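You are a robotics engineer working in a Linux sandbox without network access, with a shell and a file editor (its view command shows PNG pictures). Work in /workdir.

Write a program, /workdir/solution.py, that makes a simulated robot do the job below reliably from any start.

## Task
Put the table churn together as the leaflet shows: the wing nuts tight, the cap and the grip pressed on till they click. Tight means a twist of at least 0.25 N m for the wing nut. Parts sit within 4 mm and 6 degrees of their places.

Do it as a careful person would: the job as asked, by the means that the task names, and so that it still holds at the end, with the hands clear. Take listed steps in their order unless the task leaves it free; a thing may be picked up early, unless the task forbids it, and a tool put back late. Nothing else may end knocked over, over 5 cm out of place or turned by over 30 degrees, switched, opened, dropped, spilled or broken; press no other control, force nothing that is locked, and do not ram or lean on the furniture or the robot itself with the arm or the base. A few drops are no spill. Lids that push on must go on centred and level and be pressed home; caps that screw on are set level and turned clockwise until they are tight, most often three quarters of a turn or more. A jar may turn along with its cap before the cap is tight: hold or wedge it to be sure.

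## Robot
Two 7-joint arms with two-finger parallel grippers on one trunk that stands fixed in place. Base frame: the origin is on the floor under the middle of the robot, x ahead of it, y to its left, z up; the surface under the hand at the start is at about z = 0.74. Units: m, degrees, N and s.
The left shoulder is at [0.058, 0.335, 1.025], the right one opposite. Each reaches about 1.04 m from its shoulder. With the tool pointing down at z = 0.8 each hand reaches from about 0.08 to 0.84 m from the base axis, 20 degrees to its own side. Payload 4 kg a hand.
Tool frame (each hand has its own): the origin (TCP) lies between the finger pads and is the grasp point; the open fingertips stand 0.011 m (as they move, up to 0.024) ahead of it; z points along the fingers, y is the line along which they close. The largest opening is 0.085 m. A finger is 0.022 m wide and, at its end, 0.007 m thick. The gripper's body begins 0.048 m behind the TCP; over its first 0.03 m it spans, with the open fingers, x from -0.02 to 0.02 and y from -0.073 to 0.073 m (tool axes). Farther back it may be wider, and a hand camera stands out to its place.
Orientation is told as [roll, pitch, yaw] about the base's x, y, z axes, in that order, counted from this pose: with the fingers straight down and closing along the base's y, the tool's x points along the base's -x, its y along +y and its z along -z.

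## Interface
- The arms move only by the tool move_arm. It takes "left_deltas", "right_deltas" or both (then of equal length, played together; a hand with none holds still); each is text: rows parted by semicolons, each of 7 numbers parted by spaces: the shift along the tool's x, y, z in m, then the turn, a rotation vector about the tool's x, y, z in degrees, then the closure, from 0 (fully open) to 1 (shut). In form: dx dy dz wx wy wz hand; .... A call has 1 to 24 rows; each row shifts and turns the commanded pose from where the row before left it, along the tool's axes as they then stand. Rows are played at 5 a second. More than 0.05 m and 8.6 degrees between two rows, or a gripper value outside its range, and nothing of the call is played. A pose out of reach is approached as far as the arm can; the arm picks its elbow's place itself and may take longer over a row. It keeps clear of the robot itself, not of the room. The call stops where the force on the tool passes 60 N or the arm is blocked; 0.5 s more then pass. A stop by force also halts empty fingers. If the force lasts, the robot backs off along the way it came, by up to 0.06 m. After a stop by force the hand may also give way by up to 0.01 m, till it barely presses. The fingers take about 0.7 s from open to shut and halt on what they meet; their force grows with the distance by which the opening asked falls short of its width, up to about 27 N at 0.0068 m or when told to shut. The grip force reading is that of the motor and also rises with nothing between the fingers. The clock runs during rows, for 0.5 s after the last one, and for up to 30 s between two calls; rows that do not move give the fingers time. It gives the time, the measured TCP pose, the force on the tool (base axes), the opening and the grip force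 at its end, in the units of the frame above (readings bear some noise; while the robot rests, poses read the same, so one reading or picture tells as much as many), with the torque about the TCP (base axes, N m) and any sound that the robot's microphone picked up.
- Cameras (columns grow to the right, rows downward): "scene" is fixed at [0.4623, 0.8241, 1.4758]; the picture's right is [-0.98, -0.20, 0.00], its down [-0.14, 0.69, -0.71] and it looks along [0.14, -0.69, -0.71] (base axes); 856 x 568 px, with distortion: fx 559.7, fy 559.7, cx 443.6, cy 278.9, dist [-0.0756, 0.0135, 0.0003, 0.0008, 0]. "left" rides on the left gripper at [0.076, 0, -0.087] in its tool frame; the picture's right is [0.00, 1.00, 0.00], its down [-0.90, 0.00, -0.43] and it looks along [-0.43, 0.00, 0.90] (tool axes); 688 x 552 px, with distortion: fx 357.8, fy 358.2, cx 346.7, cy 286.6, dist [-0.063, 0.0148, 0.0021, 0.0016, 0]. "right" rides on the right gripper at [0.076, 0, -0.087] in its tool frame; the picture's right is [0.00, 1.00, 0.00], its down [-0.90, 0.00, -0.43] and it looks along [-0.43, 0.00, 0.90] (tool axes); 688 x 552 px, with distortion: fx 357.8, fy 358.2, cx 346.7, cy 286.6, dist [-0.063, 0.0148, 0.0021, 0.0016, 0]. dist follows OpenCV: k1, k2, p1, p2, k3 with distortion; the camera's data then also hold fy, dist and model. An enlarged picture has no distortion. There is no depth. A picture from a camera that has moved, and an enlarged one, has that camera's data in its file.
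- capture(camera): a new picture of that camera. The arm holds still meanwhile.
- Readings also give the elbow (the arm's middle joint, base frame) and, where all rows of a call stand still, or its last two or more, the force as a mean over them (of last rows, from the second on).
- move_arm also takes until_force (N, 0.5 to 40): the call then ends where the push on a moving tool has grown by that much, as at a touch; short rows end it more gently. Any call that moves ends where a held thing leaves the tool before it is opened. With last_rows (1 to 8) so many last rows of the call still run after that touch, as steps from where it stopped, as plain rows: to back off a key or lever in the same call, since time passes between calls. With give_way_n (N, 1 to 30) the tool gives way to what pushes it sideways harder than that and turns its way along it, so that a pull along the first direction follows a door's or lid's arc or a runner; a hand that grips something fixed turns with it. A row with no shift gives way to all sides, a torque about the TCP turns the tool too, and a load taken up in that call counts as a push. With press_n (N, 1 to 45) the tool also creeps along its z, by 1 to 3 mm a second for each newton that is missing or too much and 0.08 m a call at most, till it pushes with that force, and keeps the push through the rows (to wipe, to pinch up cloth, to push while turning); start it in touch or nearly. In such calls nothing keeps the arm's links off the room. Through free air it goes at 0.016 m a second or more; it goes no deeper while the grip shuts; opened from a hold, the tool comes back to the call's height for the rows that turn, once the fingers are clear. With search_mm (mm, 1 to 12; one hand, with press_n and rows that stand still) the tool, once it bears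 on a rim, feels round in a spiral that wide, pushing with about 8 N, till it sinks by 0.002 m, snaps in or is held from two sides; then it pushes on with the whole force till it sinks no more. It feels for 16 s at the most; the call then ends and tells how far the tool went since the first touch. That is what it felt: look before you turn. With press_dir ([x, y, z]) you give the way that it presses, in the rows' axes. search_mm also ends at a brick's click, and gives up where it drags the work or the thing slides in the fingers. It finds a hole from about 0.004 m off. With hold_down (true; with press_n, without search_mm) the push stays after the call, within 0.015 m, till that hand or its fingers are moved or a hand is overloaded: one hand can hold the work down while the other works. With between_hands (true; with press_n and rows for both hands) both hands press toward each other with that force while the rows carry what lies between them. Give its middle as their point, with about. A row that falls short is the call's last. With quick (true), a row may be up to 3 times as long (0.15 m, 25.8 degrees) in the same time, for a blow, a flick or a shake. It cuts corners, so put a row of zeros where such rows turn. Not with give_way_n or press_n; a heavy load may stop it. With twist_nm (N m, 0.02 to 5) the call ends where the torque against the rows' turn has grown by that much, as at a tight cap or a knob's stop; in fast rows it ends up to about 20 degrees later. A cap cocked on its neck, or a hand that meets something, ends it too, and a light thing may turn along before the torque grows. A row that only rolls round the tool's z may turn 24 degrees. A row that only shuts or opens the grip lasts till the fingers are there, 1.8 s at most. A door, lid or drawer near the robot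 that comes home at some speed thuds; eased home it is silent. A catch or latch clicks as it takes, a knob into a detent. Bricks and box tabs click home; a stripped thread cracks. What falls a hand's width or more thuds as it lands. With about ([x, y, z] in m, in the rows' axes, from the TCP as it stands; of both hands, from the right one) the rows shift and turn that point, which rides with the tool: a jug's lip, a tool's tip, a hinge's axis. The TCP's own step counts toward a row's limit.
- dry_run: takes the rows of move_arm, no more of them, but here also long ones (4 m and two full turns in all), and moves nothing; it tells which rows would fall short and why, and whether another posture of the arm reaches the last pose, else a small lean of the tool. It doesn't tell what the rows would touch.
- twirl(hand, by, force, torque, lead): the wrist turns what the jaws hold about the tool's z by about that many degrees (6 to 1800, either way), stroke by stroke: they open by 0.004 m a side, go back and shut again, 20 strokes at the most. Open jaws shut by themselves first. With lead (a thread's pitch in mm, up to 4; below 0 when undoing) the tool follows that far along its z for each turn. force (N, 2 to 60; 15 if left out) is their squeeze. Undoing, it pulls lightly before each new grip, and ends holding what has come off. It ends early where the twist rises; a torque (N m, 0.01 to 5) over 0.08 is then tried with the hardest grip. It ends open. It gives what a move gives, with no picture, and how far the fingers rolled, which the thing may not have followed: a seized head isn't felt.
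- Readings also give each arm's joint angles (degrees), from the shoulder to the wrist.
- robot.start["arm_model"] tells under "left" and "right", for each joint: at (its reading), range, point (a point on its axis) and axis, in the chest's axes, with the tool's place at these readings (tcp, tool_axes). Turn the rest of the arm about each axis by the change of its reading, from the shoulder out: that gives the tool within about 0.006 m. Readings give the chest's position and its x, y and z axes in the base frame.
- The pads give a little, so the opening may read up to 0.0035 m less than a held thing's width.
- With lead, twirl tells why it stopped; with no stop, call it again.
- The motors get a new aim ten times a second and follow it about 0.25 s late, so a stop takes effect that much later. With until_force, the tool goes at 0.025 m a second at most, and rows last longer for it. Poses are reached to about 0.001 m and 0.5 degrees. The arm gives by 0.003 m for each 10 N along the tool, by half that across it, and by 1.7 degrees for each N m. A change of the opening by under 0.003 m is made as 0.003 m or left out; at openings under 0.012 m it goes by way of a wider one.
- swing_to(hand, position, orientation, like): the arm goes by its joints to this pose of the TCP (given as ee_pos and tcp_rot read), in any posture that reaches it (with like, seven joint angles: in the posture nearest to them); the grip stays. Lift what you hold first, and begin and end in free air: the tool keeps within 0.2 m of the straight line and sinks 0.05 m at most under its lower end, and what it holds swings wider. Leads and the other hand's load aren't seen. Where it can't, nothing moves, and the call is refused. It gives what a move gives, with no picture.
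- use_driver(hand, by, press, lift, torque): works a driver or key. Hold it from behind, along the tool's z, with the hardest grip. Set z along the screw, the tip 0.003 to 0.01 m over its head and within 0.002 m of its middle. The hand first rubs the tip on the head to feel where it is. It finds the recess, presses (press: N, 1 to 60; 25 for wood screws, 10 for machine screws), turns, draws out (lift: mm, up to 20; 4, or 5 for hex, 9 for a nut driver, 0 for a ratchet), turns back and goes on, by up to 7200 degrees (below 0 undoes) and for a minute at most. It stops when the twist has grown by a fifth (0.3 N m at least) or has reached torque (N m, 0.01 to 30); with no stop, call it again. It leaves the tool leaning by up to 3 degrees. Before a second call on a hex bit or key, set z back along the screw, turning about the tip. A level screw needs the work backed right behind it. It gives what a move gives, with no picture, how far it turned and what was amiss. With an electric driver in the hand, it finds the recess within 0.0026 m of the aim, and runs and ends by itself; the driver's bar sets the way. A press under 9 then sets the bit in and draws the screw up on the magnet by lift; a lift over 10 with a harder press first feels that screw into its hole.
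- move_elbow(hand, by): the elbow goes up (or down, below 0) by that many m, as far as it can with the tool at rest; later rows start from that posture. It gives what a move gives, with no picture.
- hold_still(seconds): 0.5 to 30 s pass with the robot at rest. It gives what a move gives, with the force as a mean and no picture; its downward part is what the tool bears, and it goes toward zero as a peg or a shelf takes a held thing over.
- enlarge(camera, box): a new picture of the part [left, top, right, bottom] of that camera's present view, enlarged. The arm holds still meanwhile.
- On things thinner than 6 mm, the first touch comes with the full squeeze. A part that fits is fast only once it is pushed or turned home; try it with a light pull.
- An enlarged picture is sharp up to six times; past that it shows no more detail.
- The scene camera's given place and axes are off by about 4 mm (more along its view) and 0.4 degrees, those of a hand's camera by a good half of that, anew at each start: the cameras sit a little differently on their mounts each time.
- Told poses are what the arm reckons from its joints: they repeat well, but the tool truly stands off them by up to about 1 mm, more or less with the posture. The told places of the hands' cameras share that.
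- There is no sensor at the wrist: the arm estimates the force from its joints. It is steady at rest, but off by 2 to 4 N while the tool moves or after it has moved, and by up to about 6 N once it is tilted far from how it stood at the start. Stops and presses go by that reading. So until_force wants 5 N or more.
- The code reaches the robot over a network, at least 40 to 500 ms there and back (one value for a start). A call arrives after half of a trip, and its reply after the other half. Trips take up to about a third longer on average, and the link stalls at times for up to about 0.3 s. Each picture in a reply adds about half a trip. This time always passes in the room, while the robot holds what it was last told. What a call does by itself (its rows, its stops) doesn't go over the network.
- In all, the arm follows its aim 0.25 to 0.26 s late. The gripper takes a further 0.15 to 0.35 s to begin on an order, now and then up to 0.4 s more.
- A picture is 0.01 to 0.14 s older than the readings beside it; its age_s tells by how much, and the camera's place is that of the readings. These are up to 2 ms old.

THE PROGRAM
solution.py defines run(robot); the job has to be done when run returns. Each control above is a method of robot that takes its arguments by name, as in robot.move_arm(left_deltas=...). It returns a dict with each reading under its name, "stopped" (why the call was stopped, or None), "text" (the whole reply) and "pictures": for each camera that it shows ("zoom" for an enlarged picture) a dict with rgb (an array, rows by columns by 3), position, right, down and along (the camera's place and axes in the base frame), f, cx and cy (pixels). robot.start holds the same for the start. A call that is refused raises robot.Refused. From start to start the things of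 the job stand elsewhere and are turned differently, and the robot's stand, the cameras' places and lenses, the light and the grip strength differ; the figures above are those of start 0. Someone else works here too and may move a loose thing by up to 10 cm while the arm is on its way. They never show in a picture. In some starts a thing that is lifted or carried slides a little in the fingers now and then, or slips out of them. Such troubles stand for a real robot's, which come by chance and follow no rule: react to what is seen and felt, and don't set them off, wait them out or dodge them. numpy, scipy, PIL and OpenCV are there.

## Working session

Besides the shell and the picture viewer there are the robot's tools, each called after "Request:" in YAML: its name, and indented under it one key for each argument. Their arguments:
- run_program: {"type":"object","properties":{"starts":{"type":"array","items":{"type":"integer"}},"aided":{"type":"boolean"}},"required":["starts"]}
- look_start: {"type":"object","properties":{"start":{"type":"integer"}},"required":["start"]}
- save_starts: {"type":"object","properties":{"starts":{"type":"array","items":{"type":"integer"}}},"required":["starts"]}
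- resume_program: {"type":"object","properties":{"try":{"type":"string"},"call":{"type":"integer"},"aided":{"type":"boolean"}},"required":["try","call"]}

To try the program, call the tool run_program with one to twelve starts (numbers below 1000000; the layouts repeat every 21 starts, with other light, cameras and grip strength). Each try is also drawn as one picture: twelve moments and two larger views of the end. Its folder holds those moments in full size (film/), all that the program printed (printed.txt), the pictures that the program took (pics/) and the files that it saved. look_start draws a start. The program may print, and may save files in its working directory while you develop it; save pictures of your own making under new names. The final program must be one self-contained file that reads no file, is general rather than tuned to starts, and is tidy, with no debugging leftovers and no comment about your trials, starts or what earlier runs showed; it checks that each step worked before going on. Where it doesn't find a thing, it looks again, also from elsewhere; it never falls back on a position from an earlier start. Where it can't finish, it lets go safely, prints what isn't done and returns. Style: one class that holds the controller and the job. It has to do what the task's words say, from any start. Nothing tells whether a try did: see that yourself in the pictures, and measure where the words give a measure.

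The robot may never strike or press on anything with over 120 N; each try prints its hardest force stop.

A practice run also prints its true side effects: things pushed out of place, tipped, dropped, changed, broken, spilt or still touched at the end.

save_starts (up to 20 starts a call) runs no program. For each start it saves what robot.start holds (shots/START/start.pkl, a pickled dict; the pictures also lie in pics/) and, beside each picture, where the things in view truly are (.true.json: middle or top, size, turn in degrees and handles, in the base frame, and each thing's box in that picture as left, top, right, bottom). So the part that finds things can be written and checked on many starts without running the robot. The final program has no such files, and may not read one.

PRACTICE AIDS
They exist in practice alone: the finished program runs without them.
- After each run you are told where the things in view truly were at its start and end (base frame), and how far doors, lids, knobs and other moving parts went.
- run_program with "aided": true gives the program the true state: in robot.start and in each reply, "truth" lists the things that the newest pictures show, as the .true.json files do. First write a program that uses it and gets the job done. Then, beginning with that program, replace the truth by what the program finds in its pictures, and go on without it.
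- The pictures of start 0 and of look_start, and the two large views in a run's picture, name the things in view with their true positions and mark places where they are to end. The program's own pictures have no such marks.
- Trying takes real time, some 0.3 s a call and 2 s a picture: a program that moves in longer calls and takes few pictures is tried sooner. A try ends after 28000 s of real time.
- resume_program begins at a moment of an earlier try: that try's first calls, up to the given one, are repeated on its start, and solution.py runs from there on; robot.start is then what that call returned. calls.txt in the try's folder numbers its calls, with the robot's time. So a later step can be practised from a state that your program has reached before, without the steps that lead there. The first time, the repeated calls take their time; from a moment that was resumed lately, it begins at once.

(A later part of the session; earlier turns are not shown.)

```bash
cd /workdir && sed -n 1,460p src/d_job.py
```

```text
# ---------------------------------------------------------------- the controller and the job

class ChurnAssembler:
    """Drives both arms through the job. A step that goes wrong raises RuntimeError and is tried again."""

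    def __init__(self, robot):
        self.robot = robot
        self.readings = dict(robot.start)
        self.heard = ""
        self.working = "right"    # the hand that is not parked
        self.closure = {hand: 0.0 for hand in SIDES}
        self.mount_error = {hand: np.zeros(6) for hand in SIDES}
        self.whole_view = {}
        self.tub = None
        self.last = {}            # thing: where its middle was last known to be
        self.loose = {}           # thing: its pose, while that is known
        self.handled = set()      # parts that have been in the fingers, and may lie any way since
        self.missed = []          # tool poses at which a grasp or a landing failed
        self.held = {}            # hand: the grasp with which it holds a part
        self.fitted = {}          # part: its pose in the tub's frame
        self.done = set()

    # ------------------------------------------------------------ arms

    def take(self, reply):
        self.readings.update(reply)
        self.heard += str(reply.get("heard") or "")
        return reply

    def tool(self, hand):
        roll, pitch, yaw = self.readings[f"{hand}_tcp_rot"]
        return frame(self.readings[f"{hand}_ee_pos"], yaw, pitch, roll) @ DOWN

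    def joints(self, hand):
        return np.array(self.readings[f"{hand}_joint angles"])

    def opening(self, hand):
        return self.readings[f"{hand}_opening"]

    def push(self, hand):
        return self.readings[f"{hand}_contact_force"][2]

    def twist(self, hand):
        return self.readings[f"{hand}_moment"][2]

    @staticmethod
    def to_wrist(hand, pose):
        """From the shoulder to the wrist."""
        return pose[:3, 3] - HAND * pose[:3, 2] - SHOULDERS[hand]

    @staticmethod
    def bearing(hand, pose):
        x, y, _ = pose[:3, 3] - SHOULDERS[hand]
        return np.degrees(np.arctan2(y, x))

    def wind(self, hand, pose, about=160):
        """How far the wrist is turned in a pose; it can go from about -10 to 330 degrees."""
        return about + wrap(SIDES[hand] * (heading(pose) - self.bearing(hand, pose)) - about)

    def pointing(self, hand, place, wind, pitch=0.0):
        """The tool pointing down at a place, or pitched from that, with the wrist turned that far."""
        return frame(place, self.bearing(hand, frame(place)) + SIDES[hand] * wind, pitch) @ DOWN

    def strain(self, hand, pose):
        """How far (m) a pose lies outside of what the arm does with ease."""
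        arm, wind = self.to_wrist(hand, pose), self.wind(hand, pose)
        length = np.linalg.norm(arm)
        slope = np.arccos(np.clip((FOREARM ** 2 + length ** 2 - UPPER_ARM ** 2) / (2 * FOREARM * length), -1, 1))
        bend = np.degrees(np.arccos(arm @ pose[:3, 2] / length) - slope)
        return (max(0.0, length - ARM) + max(0.0, 0.3 - np.hypot(*arm[:2]))
                + (max(0.0, -wind, wind - 320) + max(0.0, bend - 110)) * 0.001)

    def within_reach(self, hand, pose):
        """The pose, drawn in level toward the shoulder if the arm is too short for it."""
        arm = self.to_wrist(hand, pose)
        share = min(1.0, np.sqrt(max((ARM + 0.008) ** 2 - arm[2] ** 2, 0.01)) / np.hypot(*arm[:2]))
        return frame(arm * [share - 1, share - 1, 0]) @ pose

    def deltas(self, hand, rows):
        return {f"{hand}_deltas": "; ".join(" ".join(f"{value:.5f}" for value in (*row, self.closure[hand])) for row in rows)}

    def play(self, hand, rows, **limits):
        """Plays rows of shifts and turns; tells whether they ran to their end."""
        return not any(self.take(self.robot.move_arm(**self.deltas(hand, rows[k:k + 24]), **limits))["stopped"]
                       for k in range(0, len(rows), 24))

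    def rows_to(self, hand, goals, step, turn):
        """Rows that go straight from goal to goal, turning the way that the wrist allows."""
        def terms(pose, about):
            roll, pitch, yaw = Rotation.from_matrix((pose @ DOWN)[:3, :3]).as_euler("xyz", degrees=True)
            wound = self.bearing(hand, pose) + SIDES[hand] * self.wind(hand, pose, about)
            return np.r_[pose[:3, 3], wound + wrap(yaw - wound), pitch, roll]

        pose, rows = self.tool(hand), []
        start = terms(pose, np.clip(170 - self.joints(hand)[6], 120, 200) if pose[2, 2] < -0.9 else 160)
        for goal in goals:
            end = terms(goal, 160)
            count = int(np.ceil(max(np.linalg.norm(end[:3] - start[:3]) / step, np.abs(end[3:] - start[3:]).sum() / turn, 1)))
            for between in np.linspace(start, end, count + 1)[1:]:
                following = self.within_reach(hand, frame(between[:3], *between[3:]) @ DOWN)
                change, pose = inv(pose) @ following, following
                rows.append(np.r_[change[:3, 3], Rotation.from_matrix(change[:3, :3]).as_rotvec(degrees=True)])
            rows.append(np.zeros(6))
            start = end
        return rows

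    def move(self, hand, *goals, step=0.035, **limits):
        return self.play(hand, self.rows_to(hand, goals, step, 8), **limits)

    def go(self, hand, *goals, exact=False):
        """A move through free air; with exact, what is left of the way is made up."""
        for _ in range(3 if exact else 1):
            if not self.move(hand, *goals):
                raise RuntimeError(f"the {hand} arm stopped: {self.readings['stopped']}")
            goals = goals[-1:]
            left = inv(self.tool(hand)) @ goals[0]
            shift, turn = np.linalg.norm(left[:3, 3]), Rotation.from_matrix(left[:3, :3]).magnitude()
            if not exact or shift < 0.0007 and turn < 0.008:
                return
        if shift > 0.004 or turn > 0.04:
            raise RuntimeError(f"the {hand} arm does not reach its aim")

    def safe_height(self, hand, pose):
        """The TCP's height at which the hand, turned as in the pose, and its load pass over everything."""
        top = max([TABLE + 0.17] + [carry(place, model.points)[:, 2].max() for model, place in self.assembly()])
        bodies = [(gripper(0), pose), (WRIST_AND_CAMERA, pose), *self.load(hand, pose)]
        return top + 0.012 + pose[2, 3] - min(lowest(*body) for body in bodies)

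    def above(self, hand, pose):
        return raised(pose, max(0.0, self.safe_height(hand, pose) - pose[2, 3]))

    def route(self, hand, goal):
        """The way up and across to over the goal; a tilted tool is set upright while the wrist turns far."""
        start = self.tool(hand)
        turns_far = abs(self.wind(hand, start) - self.wind(hand, goal)) > 25
        stops = [start, *[frame(pose[:3, 3], heading(pose)) @ DOWN for pose in (start, goal) if turns_far and pose[2, 2] > -0.9], goal]
        height = max(self.safe_height(hand, pose) for pose in stops)
        return [raised(pose, max(0.0, height - pose[2, 3])) for pose in stops[start[2, 3] > height - 0.002:]]

    def travel(self, hand, goal, exact=False):
        """Up, across and, feeling its way, down, with the other hand out of the way."""
        if self.working == OTHER[hand]:
            self.park(OTHER[hand])
        self.working = hand
        way, over = self.route(hand, goal), self.above(hand, goal)
        self.go(hand, *way, *([over] if way[-1][2, 3] > over[2, 3] + 0.002 else []))
        if over[2, 3] > goal[2, 3] + 0.002 and not self.move(hand, goal, step=0.005, until_force=15):
            self.missed.append(goal)
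            raise RuntimeError(f"the {hand} hand met something on its way down")
        if exact:
            self.go(hand, goal, exact=True)

    def can_travel(self, hand, goal):
        rows = [row for row in self.rows_to(hand, [*self.route(hand, goal), goal], 0.3, 50) if np.abs(row).max() > 1e-4]
        return not rows or "short" not in self.robot.dry_run(**self.deltas(hand, rows[:24]))["text"]

    def feasible(self, hand, options):
        """The cheapest of the options (each with a cost and a tool pose) that the arm can get to, or None."""
        refused = []
        for option in sorted(options, key=lambda option: option.cost):
            if option.cost > HOPELESS or len(refused) > 12:
                break
            if not any(alike(option.tool, tool, 0.02, 8) for tool in refused):
                if self.can_travel(hand, option.tool):
                    return option
                refused.append(option.tool)
        return None

    def park(self, hand):
        self.travel(hand, self.pointing(hand, (0.47, 0.47 * SIDES[hand], 1.03), 20))
        self.working = None

    def straighten(self, hand):
        """Swings an arm whose shoulder or wrist has turned over back into its usual posture."""
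        joints = self.joints(hand)
        if min(joints[[1, 5]]) < 0 or np.abs(joints[[0, 2, 4]]).max() > 100:
            self.move(hand, raised(self.tool(hand), max(0.0, 1.1 - self.tool(hand)[2, 3])))
            self.take(self.robot.swing_to(hand=hand, position=[0.47, 0.47 * SIDES[hand], 1.1],
                                          orientation=[0, 0, 38 * SIDES[hand]], like=POSTURE))

    def lower(self, hand, goal, force=7):
        """Goes gently to the goal or till something is met twice; tells how far short of the goal it ended."""
        way, left = (goal - self.tool(hand))[:3, 3], np.inf
        for _ in range(4):
            arrived = self.move(hand, goal, step=0.005, until_force=force)
            before, left = left, (goal - self.tool(hand))[:3, 3] @ way / max(np.linalg.norm(way), 1e-6)
            if arrived or before - left < 0.001:
                break
        return left

    def fingers(self, hand, width):
        self.closure[hand] = float(np.clip(1 - width / 0.085, 0, 1))
        self.play(hand, [np.zeros(6)])

    def let_go(self, hand, width):
        """Opens the fingers and draws them back and up."""
        self.held.pop(hand, None)
        self.fingers(hand, width)
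        back = self.tool(hand) @ frame((0, 0, -0.03))
        self.go(hand, back, self.above(hand, back))

    def obstacles(self, spared):
        """Points on all that is known to stand about, but for the spared part."""
        things = self.assembly(spared) + [(PARTS[name].model if name in LEAFLET else SHAPES["tray rim"], pose)
                                          for name, pose in self.loose.items() if name != spared]
        return np.vstack([np.zeros((0, 3)), *[carry(pose, model.points[::2]) for model, pose in things]])

    def effort(self, hand, tool, grasp, obstacles):
        """What speaks against opening and closing the fingers of a grasp at this tool pose; under 1 it is fine."""
        wrist = carry(tool, WRIST_AND_CAMERA.points)
        room = min(clearance(obstacles, tool, grasp.hold.width, grasp.opening), wrist[:, 2].min() - TABLE - 0.008)
        toward_leaflet = max(0.0, (wrist @ [1, 0, -0.6]).max() + 0.6 * TABLE - 0.7)
        return (100 * self.strain(hand, tool) + 10 * self.strain(hand, raised(tool, 0.15)) + self.wind(hand, tool) / 1500
                + crowding(room, 0.008) + 5 * toward_leaflet + 2 * sum(alike(tool, other, 0.007, 20) for other in self.missed))

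    # ------------------------------------------------------------ looking

    def view_of(self, hand, picture):
        return correct(make_view(picture, self.tool(hand), self.opening(hand)), self.mount_error[hand])

    def look(self, hand):
        self.whole_view[hand] = self.view_of(hand, self.take(self.robot.capture(camera=hand))["pictures"][hand])
        return self.whole_view[hand]

    def look_at(self, hand, model, pose, margin=0.012):
        """A picture enlarged around a part."""
        whole = self.whole_view[hand]
        now = Record(lens=whole.lens, camera=self.tool(hand) @ whole.mount)
        pixels = project(now, carry(pose, model.points))
        border = margin * pixels_per_metre(now, carry(pose, model.middle))
        low, high = (np.array([edge(pixels.real), edge(pixels.imag)]) for edge in (np.min, np.max))
        size = np.array(whole.image.shape[1::-1])
        half = size * max(((high - low + 2 * border) / size).max(), 1 / 6) / 2
        if half[0] > 0.4 * size[0]:
            return self.look(hand)
        middle = np.clip((low + high) / 2, half, size - half)
        box = [int(value) for value in (*(middle - half), *(middle + half))]
        return self.view_of(hand, self.take(self.robot.enlarge(camera=hand, box=box))["pictures"]["zoom"])

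    def assembly(self, without=None):
        """The tub and what is on it, as (shape, pose)."""
        poses = {} if self.tub is None else {"tub": np.eye(4), **self.fitted}
        return [(PARTS[name].model, self.tub @ pose) for name, pose in poses.items() if name != without]

    def load(self, hand, tool):
        """What the hand holds, as (shape, pose) with the tool at that pose."""
        return [(PARTS[grasp.name].model, tool @ grasp.in_hand) for holder, grasp in self.held.items() if holder == hand]

    def spot(self, view, name, centre, radius):
        """(support, pose) of the likeliest places of a loose thing within radius of centre, the best first."""
        spec, fits = PARTS[name], []
        places = np.r_[centre[:2], TABLE + (0.003 if name in LEAFLET else 0)] + grid(spec.step, radius, radius, 0)
        if name != "tub":
            places = places[np.linalg.norm((places - SHOULDERS[spec.hand])[:, :2], axis=1) < 0.82]
            places = places[np.linalg.norm(places[:, :2] - self.tub[:2, 3], axis=1) > 0.085]
            places = places[~hidden(places, view.camera[:3, 3], self.assembly()[:1])]
        for twin in (pose for other, pose in self.loose.items() if other != name and PARTS[other] is spec):
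            places = places[np.linalg.norm(places[:, :2] - twin[:2, 3], axis=1) > 0.018]
        for lies in rests(name):
            if len(places) and not (fits and fits[0][0] > CLEAR):
                fits = sorted(fits + search(view, spec, lies, places), key=first, reverse=True)
        return fits

    def confirm(self, hand, name, pose):
        """(support, pose) of a loose part from a close look where it should be."""
        spec = PARTS[name]
        span = (6, 6, 0, 0, 0, 8 if spec.period or lean(pose) > 45 else 0)
        return settle([self.look_at(hand, spec.model, pose)], spec.model, pose, frame(carry(pose, spec.model.middle)),
                      span, LEVEL, self.assembly(name))

    def study(self, hand, name, guess):
        """(support, pose) of a part that may lie any way, from close looks from three sides."""
        model, others, views = PARTS[name].model, self.assembly(name), []
        x, y, _ = carry(guess, model.middle)
        for wind in (10, 100, 200):
            pose = self.pointing(hand, (max(x, 0.45), y, max(0.97, self.safe_height(hand, DOWN))), wind) @ frame((0.05, 0, 0))
            self.travel(hand, self.within_reach(hand, pose))
            views.append(self.look_at(hand, model, guess, 0.03))
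        views = [view for view in views if in_sight(view, model, guess, others) > 0.7] or views
        return make_out(views, name, (x, y, TABLE + 0.003), others)

    def vantages(self, hand, last):
        """Poses from which to look: over the last known place, then over the table, the hand's own side first."""
        height = max(1.03 if hand == "left" else 0, self.safe_height(hand, DOWN))
        places = [(x, y * SIDES[hand], wind) for x, y, wind in (
            (0.58, 0.28, 15), (0.47, 0.38, 15), (0.7, 0.36, 15), (0.64, 0.14, 30), (0.48, 0.12, 30), (0.56, 0.54, 10),
            (0.56, 0.3, 190), (0.54, -0.05, 40), (0.55, 0.3, 110), (0.58, 0.0, 200), (0.55, 0.25, 290))]
        if last is not None:
            places = [(last[0] - 0.03, last[1], 20), (last[0] - 0.03, last[1], 110), *places]
        return [self.within_reach(hand, self.pointing(hand, (max(x, 0.45), y, height), wind)) for x, y, wind in places]

    def find(self, hand, name):
        """Looks for a loose part from more and more places, and studies what is not plainly it."""
        model, last, dismissed = PARTS[name].model, self.last.get(name), []
        self.loose.pop(name, None)
        self.straighten(hand)
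        self.fingers(hand, 0.085)
        for vantage in self.vantages(hand, last):
            self.travel(hand, vantage)
            view = self.look(hand)
            fits = [] if last is None else self.spot(view, name, last, 0.02)
            if not fits or fits[0][0] < CLEAR:
                fits = sorted(fits + self.spot(view, name, vantage[:3, 3], 0.26), key=first, reverse=True)
            for hint, guess in fits[:6]:
                middle = carry(guess, model.middle)
                if hint < HINTED or any(hint < other + 0.1 and np.linalg.norm(middle - place) < 0.2 * model.size for other, place in dismissed):
                    continue
                plain = hint > CLEAR and lean(guess) < 0.5 and name not in self.handled
                share, found = self.confirm(hand, name, guess) if plain else (0.0, None)
                if share < CLEAR:
                    share, found = self.study(hand, name, guess)
                if share > FOUND:
                    self.note(name, found)
                    self.note_neighbours(view, name)
                    return
                dismissed.append((hint, middle))
        raise RuntimeError(f"the {name} is nowhere to be seen")

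    def note(self, name, pose):
        self.loose[name], self.last[name] = pose, carry(pose, PARTS[name].model.middle)

    def note_neighbours(self, view, name):
        """Notes where the tray and the other loose parts around this one lie."""
        for other, spec in PARTS.items():
            if spec.hand != PARTS[name].hand or other in ("tub", name, *self.fitted):
                continue
            fits, least = [], FOUND
            if other in self.loose:
                fits = self.spot(view, other, self.last[other], 0.01)
                least = HINTED if in_sight(view, spec.model, self.loose[other], self.assembly()) == 1 else CLEAR
            if not fits or fits[0][0] < FOUND:
                fits = [fit for fit in self.spot(view, other, self.last[name], 0.22) if fit[0] > least]
            if fits:
                self.note(other, fits[0][1])

    def find_tub(self, hand):
        """Measures the tub from where the hand is; if it has been moved, looks for it."""
        if self.tub is not None and self.see_tub(hand, self.look(hand), self.tub):
            return
        centre = (0.56, 0.02) if self.tub is None else self.tub[:2, 3]
        for shift, wind in (((0, 0), 35), ((0.08, 0.06), 35), ((-0.08, -0.06), 35), ((0, 0), 130), ((0, 0), 220)):
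            place = (*(np.add(centre, shift) * 0.8 + [0.11, 0]), max(1.07, self.safe_height(hand, self.tool(hand))))
            self.travel(hand, self.within_reach(hand, self.pointing(hand, place, wind)))
            view = self.look(hand)
            if any(self.see_tub(hand, view, found) for _, found in self.spot(view, "tub", centre, 0.22)[:2]):
                return
        raise RuntimeError("the tub is nowhere to be seen")

    def see_tub(self, hand, view, pose):
        if self.tub is not None and abs(wrap(heading(pose) - heading(self.tub))) > 90:
            pose = pose @ frame(yaw=180)
        model, merged = (SHAPES["bridged tub"], "bridge") if "bridge" in self.done else (SHAPES["tub"], None)
        others = [(PARTS[name].model, pose @ place) for name, place in self.fitted.items() if name != merged]
        share, pose = settle([view], model, pose, pose, (7, 7, 0, 0, 0, 7), (9, 9, 1, 0.01, 0.01, 3),
                             others + self.load(hand, self.tool(hand)))
        if share > FOUND:
            self.tub = pose
        return share > FOUND

    def pinches(self, hand, hold):
        return max(0.0012, hold.width - 0.005) < self.opening(hand) < hold.width + 0.002

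    def check_held(self, hand):
        if not self.pinches(hand, self.held[hand].hold):
            raise RuntimeError(f"the {self.held[hand].name} slipped out of the fingers")

    def see_held(self, hand):
        """Measures how the held part sits in the fingers, in which it can slide and swing."""
        self.check_held(hand)
        grasp, tool = self.held[hand], self.tool(hand)
        spec, expected = PARTS[grasp.name], tool @ grasp.in_hand
        view, pivot = self.look_at(hand, spec.model, expected, 0.02), tool @ frame((0, 0, 0.015))
        leeway = {"can": (5, 1.5, 5, 2, 4, 2), "dasher": (5, 0.5, 5, 0.5, 4, 9)}.get(grasp.name, (5, 0.5, 5, 0.5, 4, 2))
        spin = 45 if grasp.name == "dasher" else 10 if spec.period else 0
        share, pose = 0.0, expected
        for span in ((4, 0, 4, 0, 4, 0), (6, 0, 12, 0, 3, spin), (10, 0, 14, 0, 24, 0)):
            if share < CLEAR:
                wider = settle([view], spec.model, expected, pivot, span, leeway)
                share, pose = wider if wider[0] > share + 0.04 else (share, pose)
        if share < HINTED:
            raise RuntimeError(f"the {grasp.name} does not sit in the fingers as it should")
        grasp.in_hand = inv(tool) @ pose

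    # ------------------------------------------------------------ getting ready

    def tub_strain(self, tub):
        """How far (m) the hardest poses of the job lie beyond easy reach with the tub at this pose."""
        work = [("left", 0, 1.06), ("right", 0, 1.01), *[("right", x, 0.965) for x in STUD_AT.values()]]
        return max(self.strain(hand, self.pointing(hand, (*carry(tub, (x, 0, 0))[:2], z), 90)) for hand, x, z in work)

    def free_table(self, view, points):
        """Which points on the table are bare wood or covered by the tub."""
        small = level(view, 2)
        pixels = project(small, points)
        bare = cv2.blur(small.colours[COLOURS.index("wood")], (3, 3))[lookup(small, pixels)] > 0.5
        churn = [(Record(solids=[Record(**{**vars(piece), "bore": 0.0}) for piece in model.solids]), pose)
                 for model, pose in self.assembly()]
        return bare & inside(small, pixels) | hidden(points + [0, 0, 0.001], view.camera[:3, 3], churn)

    def choose_tub_place(self, view):
        """The nearest place on bare table at which both arms can work on the tub."""
        ring, options = circle(0.088, 0.0, sides=24), []
        for shift in grid(0.01, 0.24, 0.12, 0):
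            way = np.r_[self.tub[:2, 3], TABLE] + np.linspace(0, 1, 6)[1:, None] * shift
            if shift[0] > 0.06 or self.free_table(view, (way[:, None] + ring).reshape(-1, 3)).mean() < 0.99:
                continue
            hemmed = 1 - self.free_table(view, way[-1] + np.vstack([ring * 1.25, ring * 1.5])).mean()
            for turn in (0, -25, 25, -50, 50):
                pose = frame(shift) @ self.tub @ frame(yaw=turn)
                options.append((40 * self.tub_strain(pose) + hemmed + np.linalg.norm(shift) + abs(turn) * 0.002, pose))
        return min(options, key=first)[1] if options else self.tub

    def bring_tub_near(self, slack=0.004):
        """Slides the tub to where both arms reach over it."""
        if self.tub is None:
            self.find_tub("left")
        for _ in range(3):
            if self.tub_strain(self.tub) < slack:
                return
            hand = "left" if self.tub[1, 3] > 0 else "right"
            self.fingers(hand, 0.085)
            self.travel(hand, self.pointing(hand, (0.5, self.tub[1, 3], 1.08), 25, -8))
            self.find_tub(hand)
            goal = self.choose_tub_place(self.whole_view[hand])
            if self.tub_strain(goal) > self.tub_strain(self.tub) - 0.002:
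                return
            self.slide_tub(hand, goal)

    def slide_tub(self, hand, goal):
        """Pinches the tub's wall and slides it along the table."""
        opening = 0.026 if "can" in self.fitted else 0.04
        grasps = [frame(yaw=around) @ frame((TUB_WALL, 0, 0.113), flip, pitch) @ DOWN for pitch in (0, -15)
                  for around in (*range(45, 136, 15), *range(225, 316, 15)) for flip in (90, -90)]
        pull = (goal - self.tub)[:3, 3]

        def cost(grasp):
            ends = [raised(self.tub @ grasp, 0.12), goal @ grasp]
            lead = (self.tub[:3, :3] @ grasp[:3, 3]) @ pull / (np.linalg.norm(pull) + 1e-6)
            turn = abs(self.wind(hand, ends[0]) - self.wind(hand, ends[1]))
            squeeze = max(0.0, -clearance(self.obstacles("tub"), self.tub @ grasp, opening))
            return sum(20 * self.strain(hand, pose) for pose in ends) + (turn > 120) - lead + 30 * squeeze + abs(grasp[2, 0])

        grasp = min(grasps, key=cost)
        self.fingers(hand, opening)
        self.travel(hand, self.above(hand, self.tub @ grasp))
        self.find_tub(hand)
        self.travel(hand, self.above(hand, self.tub @ grasp))
        if self.lower(hand, self.tub @ grasp) < 0.006:
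            self.fingers(hand, 0)
            if 0.005 < self.opening(hand) < 0.016:
                self.move(hand, goal @ grasp, step=0.008)
                moved = self.tool(hand) @ inv(grasp)
                self.tub = frame((*moved[:2, 3], TABLE), heading(moved))
        self.let_go(hand, opening)
        self.fingers(hand, 0.085)
        self.travel(hand, self.pointing(hand, (*self.tub[:2, 3], 1.04), 35))
        self.find_tub(hand)
```

```bash
cd /workdir && sed -n 461,900p src/d_job.py
```

```text
    def calibrate_camera(self, hand):
        """Finds how the hand's camera sits on its mount by looking into the tub at four turns of the wrist."""
        self.bring_tub_near(0.012)
        self.mount_error[hand] = np.zeros(6)
        self.fingers(hand, 0.085)
        self.travel(hand, self.pointing(hand, (*self.tub[:2, 3], 1.02), 20))
        self.find_tub(hand)
        views, poses, place = [], [], (*self.tub[:2, 3], 0.97)
        for wind in (20, 110, 200, 290):
            self.go(hand, self.pointing(hand, place, wind))
            views.append(self.look(hand))
            if not self.see_tub(hand, views[-1], self.tub):
                raise RuntimeError("the tub did not stay in view")
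            poses.append(self.tub)
        error, pose = calibrate(views, SHAPES["tub"], poses)
        if min(support(correct(view, error), SHAPES["tub"], pose) for view in views) < FOUND:
            raise RuntimeError(f"the {hand} camera's views of the tub do not agree")
        self.mount_error[hand], self.tub = error, pose

    # ------------------------------------------------------------ picking up

    def seize(self, hand, grasp):
        """Closes the fingers on a loose part, after a last look at it."""
        name = grasp.name
        back = frame((0, 0, carry(grasp.in_hand, PARTS[name].model.points)[:, 2].min() - fingertip(grasp.hold.width) - 0.02))
        before = self.loose.pop(name)
        self.fingers(hand, 0.085 if name == "can" else grasp.opening + 0.015)
        self.missed.append(grasp.tool)
        self.travel(hand, grasp.tool @ back)
        share, pose = self.confirm(hand, name, before)
        if share < (HINTED + FOUND) / 2:
            raise RuntimeError(f"the {name} is no longer where it was")
        self.handled.add(name)
        tool = pose @ inv(before) @ grasp.tool
        self.closure[hand] = 1 - grasp.opening / 0.085
        self.go(hand, tool @ back, exact=True)
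        short = self.lower(hand, tool)
        if short > 0.005:
            raise RuntimeError(f"the fingers met something over the {name}")
        self.fingers(hand, 0)
        if not self.pinches(hand, grasp.hold):
            raise RuntimeError(f"the fingers missed the {name}")
        self.missed.pop()
        grasp.in_hand = frame((0, 0, max(0.0, short - 0.001))) @ grasp.in_hand

    def lift(self, hand, grasp):
        """Takes hold of a loose part; one that lies on the churn is first eased off it."""
        pose, on_churn = self.loose[grasp.name], self.on_churn(grasp.name)
        self.seize(hand, grasp)
        if on_churn and not self.move(hand, self.tool(hand) @ frame((0, 0, -0.02)), step=0.005, until_force=9):
            self.fitted[grasp.name] = inv(self.tub) @ pose
            raise RuntimeError(f"the {grasp.name} does not come off the churn")
        self.held[hand] = grasp

    def on_churn(self, name):
        pose = self.loose.get(name)
        return pose is not None and apart(pose, self.tub) < (0.11 if pose[2, 3] > TABLE + 0.1 else 0.04)

    def grasp_to_fit(self, hand, name):
        """The best grasp with which an upright part can go straight onto its place, or None."""
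        pose, obstacles, options = self.loose[name], self.obstacles(name), []
        seats = self.seats(name)
        for slants in [(0,)] + ([] if name in (*STUD_AT, *PUSH_FITS) else [(-15, 15), (-30, 30)]):
            if lean(pose) < 45 and min([grasp.cost for grasp in options], default=1) >= 1:
                found = list(grasps(name, pose, PARTS[name].holds[:1], slants, ROOMY + NARROW))
                at_seat = [min(self.seat_cost(hand, name, seat, grasp.in_hand) for seat in seats) for grasp in found]
                for grasp, cost in zip(found, at_seat):
                    grasp.cost += self.effort(hand, grasp.tool, grasp, obstacles) + 2 * abs(grasp.in_hand[0, 2]) + cost - min(at_seat)
                options += found
        return self.feasible(hand, options)

    def grasp_to_shift(self, hand, name):
        """The best grasp with which a part can be stood up or moved to a free place, or None."""
        obstacles, options = self.obstacles(name), []
        slants = range(0, 360, 10 if lean(self.loose[name]) > 45 else 20)
        for variants in (ROOMY, SQUEEZED):
            if min([grasp.cost for grasp in options], default=2) >= 2:
                for grasp in grasps(name, self.loose[name], PARTS[name].holds, slants, variants):
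                    grasp.cost += self.effort(hand, grasp.tool, grasp, obstacles) + landing(grasp)[0] + (1 + grasp.tool[2, 2])
                    options.append(grasp)
        return self.feasible(hand, options)

    def pick_up(self, hand, name):
        """Takes a part so that it can go straight onto its place; one that is toppled, hemmed in or far off is shifted first."""
        for shifts_left in range(4, -1, -1):
            if not self.on_churn(name):
                self.find(hand, name)
            direct = self.grasp_to_fit(hand, name)
            shift = self.grasp_to_shift(hand, name) if shifts_left and (direct is None or direct.cost > 1.5) else None
            if direct is not None and (shift is None or shift.cost > direct.cost - 0.5):
                return self.lift(hand, direct)
            if shift is None:
                break
            self.lift(hand, shift)
            self.set_down(hand)
        self.loose.pop(name, None)
        raise RuntimeError(f"the {name} cannot be taken as it lies")

    def stands(self, hand):
        """The tool poses, with their costs, at which the held part can be set down on its tray."""
        grasp = self.held[hand]
        model, obstacles, tilted = PARTS[grasp.name].model, self.obstacles(grasp.name), landing(grasp)[1]
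        around = cKDTree(obstacles[:, :2])
        places = [place for name, place in self.last.items() if name in LEAFLET and PARTS[name].hand == hand]
        if f"{hand} tray" in self.loose:
            places = carry(self.loose[f"{hand} tray"], grid(0.03, 0.06, 0.09, 0))
        for (x, y, _), wind in product(places, range(10, 320, 20)):
            tool = frame((x, y, TRAY_FLOOR), self.bearing(hand, frame((x, y, 0))) + SIDES[hand] * wind) @ tilted
            pose, arm = tool @ grasp.in_hand, (np.array([x, y, 0]) - SHOULDERS[hand]) * [1, 1, 0]
            outward = arm / np.linalg.norm(arm)
            room = around.query(carry(pose, model.points[::4])[:, :2])[0].min() - 0.004
            awkward = abs(outward @ tool[:3, 2] - 0.5 * np.hypot(*tool[:2, 2])) + outward @ pose[:3, 2] * (lean(pose) > 60) / 2
            far = 30 * self.strain(hand, self.pointing(hand, (x, y, TABLE + 0.2), 90))
            blocked = sum(apart(tool, other) < 0.04 for other in self.missed)
            cost = self.effort(hand, tool, grasp, obstacles) + crowding(room, 0.03) / 2 + awkward / 2 + far + blocked
            yield Record(tool=tool, cost=min(cost, HOPELESS - 1 + cost / 100))

    def set_down(self, hand):
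        """Lowers what the hand holds onto a free place till it is felt, and lets go."""
        grasp = self.held[hand]
        self.go(hand, self.above(hand, self.tool(hand)))
        for _ in range(3):
            stand = self.feasible(hand, self.stands(hand))
            if stand is None:
                raise RuntimeError(f"there is no place to set the {grasp.name} down")
            self.travel(hand, raised(stand.tool, 0.03))
            if self.lower(hand, raised(stand.tool, -0.012), 6) < 0.026:
                break
            self.missed.append(stand.tool)
        self.last[grasp.name] = carry(self.tool(hand) @ grasp.in_hand, PARTS[grasp.name].model.middle)
        self.fitted.pop(grasp.name, None)
        self.let_go(hand, grasp.opening)

    # ------------------------------------------------------------ fitting

    def seats(self, name):
        """The poses that a part may take on the churn."""
        spec = PARTS[name]
        place, yaw = carry(self.tub, (STUD_AT.get(name, 0), 0, spec.seat)), heading(self.tub)
        under = {"dasher": "can", "lid": "can", "crank": "dasher", "cap": "dasher", "grip": "crank"}.get(name)
        if under in self.fitted:
            below = self.tub @ self.fitted[under]
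            place[:2] = carry(below, {"can": (0, 0, 0.1), "dasher": (0, 0, 0.15), "crank": (CRANK_THROW, 0, 0.035)}[under])[:2]
            if name == "crank":
                yaw += wrap(heading(below) - yaw, 90)
        return [frame(place, yaw + turn) for turn in range(0, 360, {"dasher": 90, "bridge": 180, "crank": 180}.get(name, 15))]

    def seat_cost(self, hand, name, seat, in_hand):
        pose = seat @ inv(in_hand)
        cost = 100 * self.strain(hand, raised(pose, PARTS[name].entry + 0.01))
        cost += abs(self.wind(hand, pose) - 60) / (200 if name in STUD_AT else 2000)
        if name == "can":
            cost += abs((inv(self.tub) @ pose)[0, 1]) / 2
        if name == "crank":
            cost += np.linalg.norm(self.to_wrist(hand, seat @ frame((CRANK_THROW, 0, 0)) @ DOWN)) - 0.5
        return cost

    def see_peg(self, hand, name):
        """Measures the stud, shaft or pin that a part goes onto."""
        if name in STUD_AT:
            model, pose, owner = SHAPES["stud"], self.tub @ frame((STUD_AT[name], 0, 0)), "tub"
        else:
            owner = "crank" if name == "grip" else "dasher"
            model, pose = SHAPES["crank" if name == "grip" else "shaft end"], self.tub @ self.fitted[owner]
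        others = self.assembly(owner) + self.load(hand, self.tool(hand))
        pivot = frame(carry(pose, model.middle))
        span = (4, 4, 0, 0, 0, {"crank": 45, "grip": 8}.get(name, 0))
        share, found = settle([self.look_at(hand, model, pose)], model, pose, pivot, span, (5, 5, 0.3, 0.1, 0.1, 9), others)
        if share < HINTED:
            raise RuntimeError(f"the place of the {name} cannot be made out")
        if owner == "tub":
            self.tub = frame(carry(found, model.middle) - pivot[:3, 3]) @ self.tub
        else:
            self.fitted[owner] = inv(self.tub) @ found

    def line_up(self, hand, name):
        """Brings the held part over its measured place; gives that place."""
        def hover(seat):
            return self.above(hand, seat @ inv(self.held[hand].in_hand))

        self.fitted.pop(name, None)
        for _ in range(3):
            seat = min(self.seats(name), key=lambda other: self.seat_cost(hand, name, other, self.held[hand].in_hand))
            level_axes = frame(yaw=heading(hover(seat)))
            aside = [frame(carry(level_axes, (0.025, side * 0.035, 0))) @ hover(seat) for side in (1, -1)]
            self.travel(hand, min(aside, key=lambda pose: np.linalg.norm(self.to_wrist(hand, pose))))
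            before = self.tub
            self.see_held(hand)
            self.find_tub(hand)
            if self.tub_strain(self.tub) > self.tub_strain(before) + 0.012:
                raise RuntimeError("the tub has been moved out of reach")
            if apart(before, self.tub) < 0.015:
                break
        if name in (*STUD_AT, "crank", *PUSH_FITS):
            self.see_peg(hand, name)
        seat = min(self.seats(name), key=lambda other: abs(wrap(heading(other) - heading(seat))))
        self.travel(hand, hover(seat))
        self.see_held(hand)
        return seat

    def insert(self, hand, name):
        """Lowers the held part onto its place till it rests there."""
        spec = PARTS[name]
        for _ in range(3):
            seat = self.line_up(hand, name)
            self.fitted[name] = inv(self.tub) @ seat
            goal = seat @ inv(self.held[hand].in_hand)
            self.go(hand, raised(goal, spec.entry), exact=True)
            short = self.lower(hand, raised(goal, -0.006)) - 0.006
            self.check_held(hand)
            if short > spec.proud:
                short = self.wiggle(hand, raised(goal, -0.006)) - 0.006
                self.check_held(hand)
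            if -0.0045 < short < spec.proud:
                del self.held[hand]
                return
        raise RuntimeError(f"the {name} does not go onto its place")

    def wiggle(self, hand, goal):
        """Eases a part that rests on an edge to all sides, with slight twists, till it sinks."""
        height = self.tool(hand)[2, 3] - goal[2, 3]
        for x, y, turn in ((1, 0, 3), (-1, 0, -3), (0, 1, 6), (0, -1, -6)):
            aim = frame(goal[:3, 3] + [x * 0.0013, y * 0.0013, 0], turn) @ frame(-goal[:3, 3]) @ goal
            self.move(hand, raised(aim, height + 0.002))
            if self.lower(hand, aim) < height - 0.003:
                return self.lower(hand, goal)
        return height

    def inspect(self, hand, name, proud):
        """Looks whether a part sits on its place, at most that much too high; if not, it counts as loose again."""
        spec, model = PARTS[name], PARTS[name].model
        self.fingers(hand, 0.085)
        place = (*(self.tub @ self.fitted[name])[:2, 3], self.safe_height(hand, DOWN) + 0.02)
        self.travel(hand, self.pointing(hand, place, np.clip(self.wind(hand, self.tool(hand)), 10, 310)))
        self.find_tub(hand)
        pose, others = self.tub @ self.fitted[name], self.assembly(name)
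        view, pivot = self.look_at(hand, model, pose, 0.02), frame(carry(pose, model.middle))
        turn = 90 if name in STUD_AT else 10 if spec.period else 0
        share, found = settle([view], model, pose, pivot, (4, 4, 1000 * proud, 0, 0, turn), ANY_WAY, others)
        if share < CLEAR:
            wide = settle([view], model, raised(pose, 0.012), raised(pivot, 0.012), (15, 15, 15, 10, 10, turn), ANY_WAY, others)
            share, found = wide if wide[0] > share + 0.05 else (share, found)
        seat = self.seats(name)[0]
        if share > HINTED and apart(found, seat) < 0.004 and -0.003 < (found - seat)[2, 3] < proud and lean(found) < 5:
            self.fitted[name] = inv(self.tub) @ found
            return True
        del self.fitted[name]
        if share > FOUND:
            self.note(name, found)
        return False

    def press_home(self, hand, limit):
        """Pushes straight down till it clicks, the push reaches the limit (N) or the fingers slide; then eases off."""
        floor = self.tool(hand)[2, 3] - 0.006
        for _ in range(24):
            if self.clicked() or self.push(hand) > limit or self.tool(hand)[2, 3] < floor:
                break
            self.play(hand, [(0, 0, 0.001, 0, 0, 0)] * 2)
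        self.play(hand, [(0, 0, -GIVE * max(0.0, self.push(hand) - 3), 0, 0, 0)])

    def clicked(self):
        return "snap" in self.heard or "click" in self.heard

    def press_with_fingertips(self, hand, name):
        """Presses on a part's top with the shut fingers, harder than the grip can push."""
        top = carry(self.tub @ self.fitted[name], (0, 0, PARTS[name].model.points[:, 2].max() + fingertip(0.01)))
        pose = self.pointing(hand, top, self.wind(hand, self.tool(hand)))
        self.fingers(hand, 0)
        self.travel(hand, raised(pose, 0.015), exact=True)
        if self.lower(hand, raised(pose, -0.005)) > 0.001:
            self.press_home(hand, 50)
        self.let_go(hand, 0)

    def screw_down(self, hand, name):
        """Turns the nut in the fingers half a turn at a time till it is tight."""
        spec, start, idle = PARTS[name], self.tool(hand), []
        seated = self.tub[2, 3] + spec.seat + hold_height(name)
        for stroke in range(1, 19):
            if self.stroke(hand, np.median(idle) if len(idle) > 3 else 0.1):
                self.fitted[name] = frame((STUD_AT[name], 0, spec.seat), heading(self.tool(hand)) - heading(self.tub))
                self.let_go(hand, 0.05)
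                return
            idle.append(self.twist(hand))
            self.fingers(hand, 0.05)
            self.play(hand, [(0, 0, 0, 0, 0, -22.5)] * 8)
            axis = frame((*start[:2, 3], max(seated, start[2, 3] - stroke * THREAD_PITCH / 2)), heading(self.tool(hand))) @ DOWN
            if np.linalg.norm((axis - self.tool(hand))[:3, 3]) > 0.0012:
                self.move(hand, axis)
            self.fingers(hand, 0)
            if not self.pinches(hand, spec.holds[0]):
                break
        raise RuntimeError(f"the {name} did not get tight")

    def stroke(self, hand, idle):
        """Turns the nut to the end of the wrist's stroke; tells whether it got tight on the way.

        idle is the twist that the arm reads while the nut runs free."""
        for _ in range(5):
            left = 240 - self.wind(hand, self.tool(hand))
            count = int(np.ceil(left / 15))
            if left < 2 or self.play(hand, [np.array([0, 0, THREAD_PITCH / 360, 0, 0, 1]) * left / count] * count, twist_nm=0.35):
                break
            if self.tighten(hand, idle):
                return True
        return self.twist(hand) - idle > 0.2 and self.tighten(hand, idle)

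    def tighten(self, hand, idle):
        """Turns on in small steps till the nut has taken more than the twist that counts as tight in several of them."""
        twists = []
        while len(twists) < 14 and (len(twists) < 7 or max(twists[-2:]) > 0.15):
            self.play(hand, [(0, 0, 0, 0, 0, 1.5)] * 2)
            twists.append(self.twist(hand) - idle)
            if twists[-1] > 2.5 * TIGHT or sum(twist > 1.1 * TIGHT for twist in twists) >= 4:
                return True
        return False

    def fit(self, name):
        """One step of the leaflet, taken up from wherever the part is now."""
        spec, hand = PARTS[name], PARTS[name].hand
        if name in self.done:
            return
        self.bring_tub_near(0.012)
        in_place = name in self.fitted and self.inspect(hand, name, spec.proud)
        self.heard = ""
        if not in_place:
            self.pick_up(hand, name)
            self.insert(hand, name)
        if name in STUD_AT:
            if in_place:
                self.loose[name] = self.tub @ self.fitted[name]
                self.seize(hand, min(grasps(name, self.loose[name], spec.holds[:1], (0,), ROOMY),
                                     key=lambda grasp: abs(self.wind(hand, grasp.tool) - 100)))
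            self.screw_down(hand, name)
        elif name in PUSH_FITS:
            if not in_place:
                self.press_home(hand, 20)
                self.let_go(hand, spec.holds[0].opening)
            if not self.clicked():
                self.press_with_fingertips(hand, name)
            if not self.clicked():
                raise RuntimeError(f"the {name} did not click")
        elif not in_place:
            self.let_go(hand, spec.holds[0].opening - 0.008)
            if not self.inspect(hand, name, spec.proud):
                raise RuntimeError(f"the {name} does not sit on its place")
        self.done.add(name)
        if name in STUD_AT:
            self.fingers(hand, 0.085)
            self.travel(hand, self.pointing(hand, (*self.tub[:2, 3], self.safe_height(hand, DOWN) + 0.04), 60))
            self.find_tub(hand)

    def square_crank(self):
        """Turns the crank by its grip till it stands across the bridge, as the leaflet shows it."""
        hand, usual = "right", PARTS["grip"].holds[0]
        self.bring_tub_near(0.012)
        for _ in range(3):
            self.fingers(hand, 0.085)
            over = carry(self.tub @ self.fitted["crank"], (CRANK_THROW / 2, 0, 0))
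            self.travel(hand, self.pointing(hand, (*over[:2], self.safe_height(hand, DOWN) + 0.02), 130))
            self.find_tub(hand)
            crank = self.see_crank(hand)
            if abs(wrap(heading(crank) - heading(self.tub) - 90, 180)) < 3:
                return
            hub = frame(crank[:3, 3])
            height = PARTS["grip"].seat - PARTS["crank"].seat + hold_height("grip")
            start = self.pointing(hand, carry(hub @ frame(yaw=heading(crank)), (CRANK_THROW, 0, height)), 130)
            turn = min((wrap(heading(self.tub) + side - heading(crank)) for side in (90, -90)),
                       key=lambda by: np.linalg.norm(self.to_wrist(hand, hub @ frame(yaw=by) @ inv(hub) @ start)) + abs(by) / 500)
            self.fingers(hand, usual.opening)
            self.travel(hand, raised(start, 0.04), exact=True)
            self.lower(hand, start)
            self.fingers(hand, 0)
            if self.pinches(hand, usual):
                play = np.copysign(CRANK_PLAY, turn)
                about = [float(value) for value in carry(inv(self.tool(hand)), hub[:3, 3]) * [1, 1, 0]]
                self.play(hand, [(0, 0, 0, 0, 0, -(turn + play) / 18)] * 18 + [np.zeros(6)] * 2 + [(0, 0, 0, 0, 0, play / 2)] * 2, about=about)
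                self.swing_crank(hub @ frame(yaw=turn) @ inv(hub))
            self.let_go(hand, usual.opening)
        raise RuntimeError("the crank does not stand across the bridge")

    def swing_crank(self, change):
        for name in ("crank", "grip"):
            self.fitted[name] = inv(self.tub) @ change @ self.tub @ self.fitted[name]

    def see_crank(self, hand):
        """Measures how the crank stands on the finished churn."""
        model, pose = SHAPES["crank"], self.tub @ self.fitted["crank"]
        view, pivot = self.look_at(hand, model, pose, 0.03), frame(pose[:3, 3])
        for turn in (12, 180):
            share, found = settle([view], model, pose, pivot, (3, 3, 0, 0, 0, turn), (3, 3, 1, 1, 1, 9), self.assembly("crank"))
            if share > FOUND:
                self.swing_crank(found @ inv(pose))
                return found
        raise RuntimeError("the crank cannot be made out")

    # ------------------------------------------------------------ the job

    def attempt(self, step, *arguments):
        """Does a step, and after a mishap frees the hand and does it again."""
        for _ in range(9):
            try:
                step(*arguments)
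                return True
            except (RuntimeError, self.robot.Refused) as trouble:
                print(f"Trouble: {trouble}")
                self.free_hand()
        return False

    def free_hand(self):
        """Sets down whatever the working hand still carries and draws it up, open."""
        hand = self.working
        for _ in range(2 if hand else 0):
            try:
                if hand in self.held:
                    self.fingers(hand, 0)
                    self.last[self.held[hand].name] = self.tool(hand)[:3, 3]
                if hand in self.held and self.opening(hand) > 0.0012:
                    self.set_down(hand)
                else:
                    self.let_go(hand, 0 if self.opening(hand) < 0.0012 else min(0.085, self.opening(hand) + 0.015))
                return
            except (RuntimeError, self.robot.Refused) as trouble:
                print(f"Trouble: {trouble}")

    def run(self):
        steps = [*[(f"readying the {hand} arm", self.straighten, hand) for hand in SIDES],
                 ("bringing the tub within reach", self.bring_tub_near),
                 *[(f"setting up the {hand} camera", self.calibrate_camera, hand) for hand in ("right", "left")],
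                 *[(f"the {name}", self.fit, name) for name in LEAFLET],
                 ("turning the crank across the bridge", self.square_crank)]
        while steps and self.attempt(*steps[0][1:]):
            steps.pop(0)
        if self.working:
            self.attempt(self.park, self.working)
        print("Not done: " + ", ".join(step[0] for step in steps) if steps else "The churn is put together.")


def run(robot):
    ChurnAssembler(robot).run()
```

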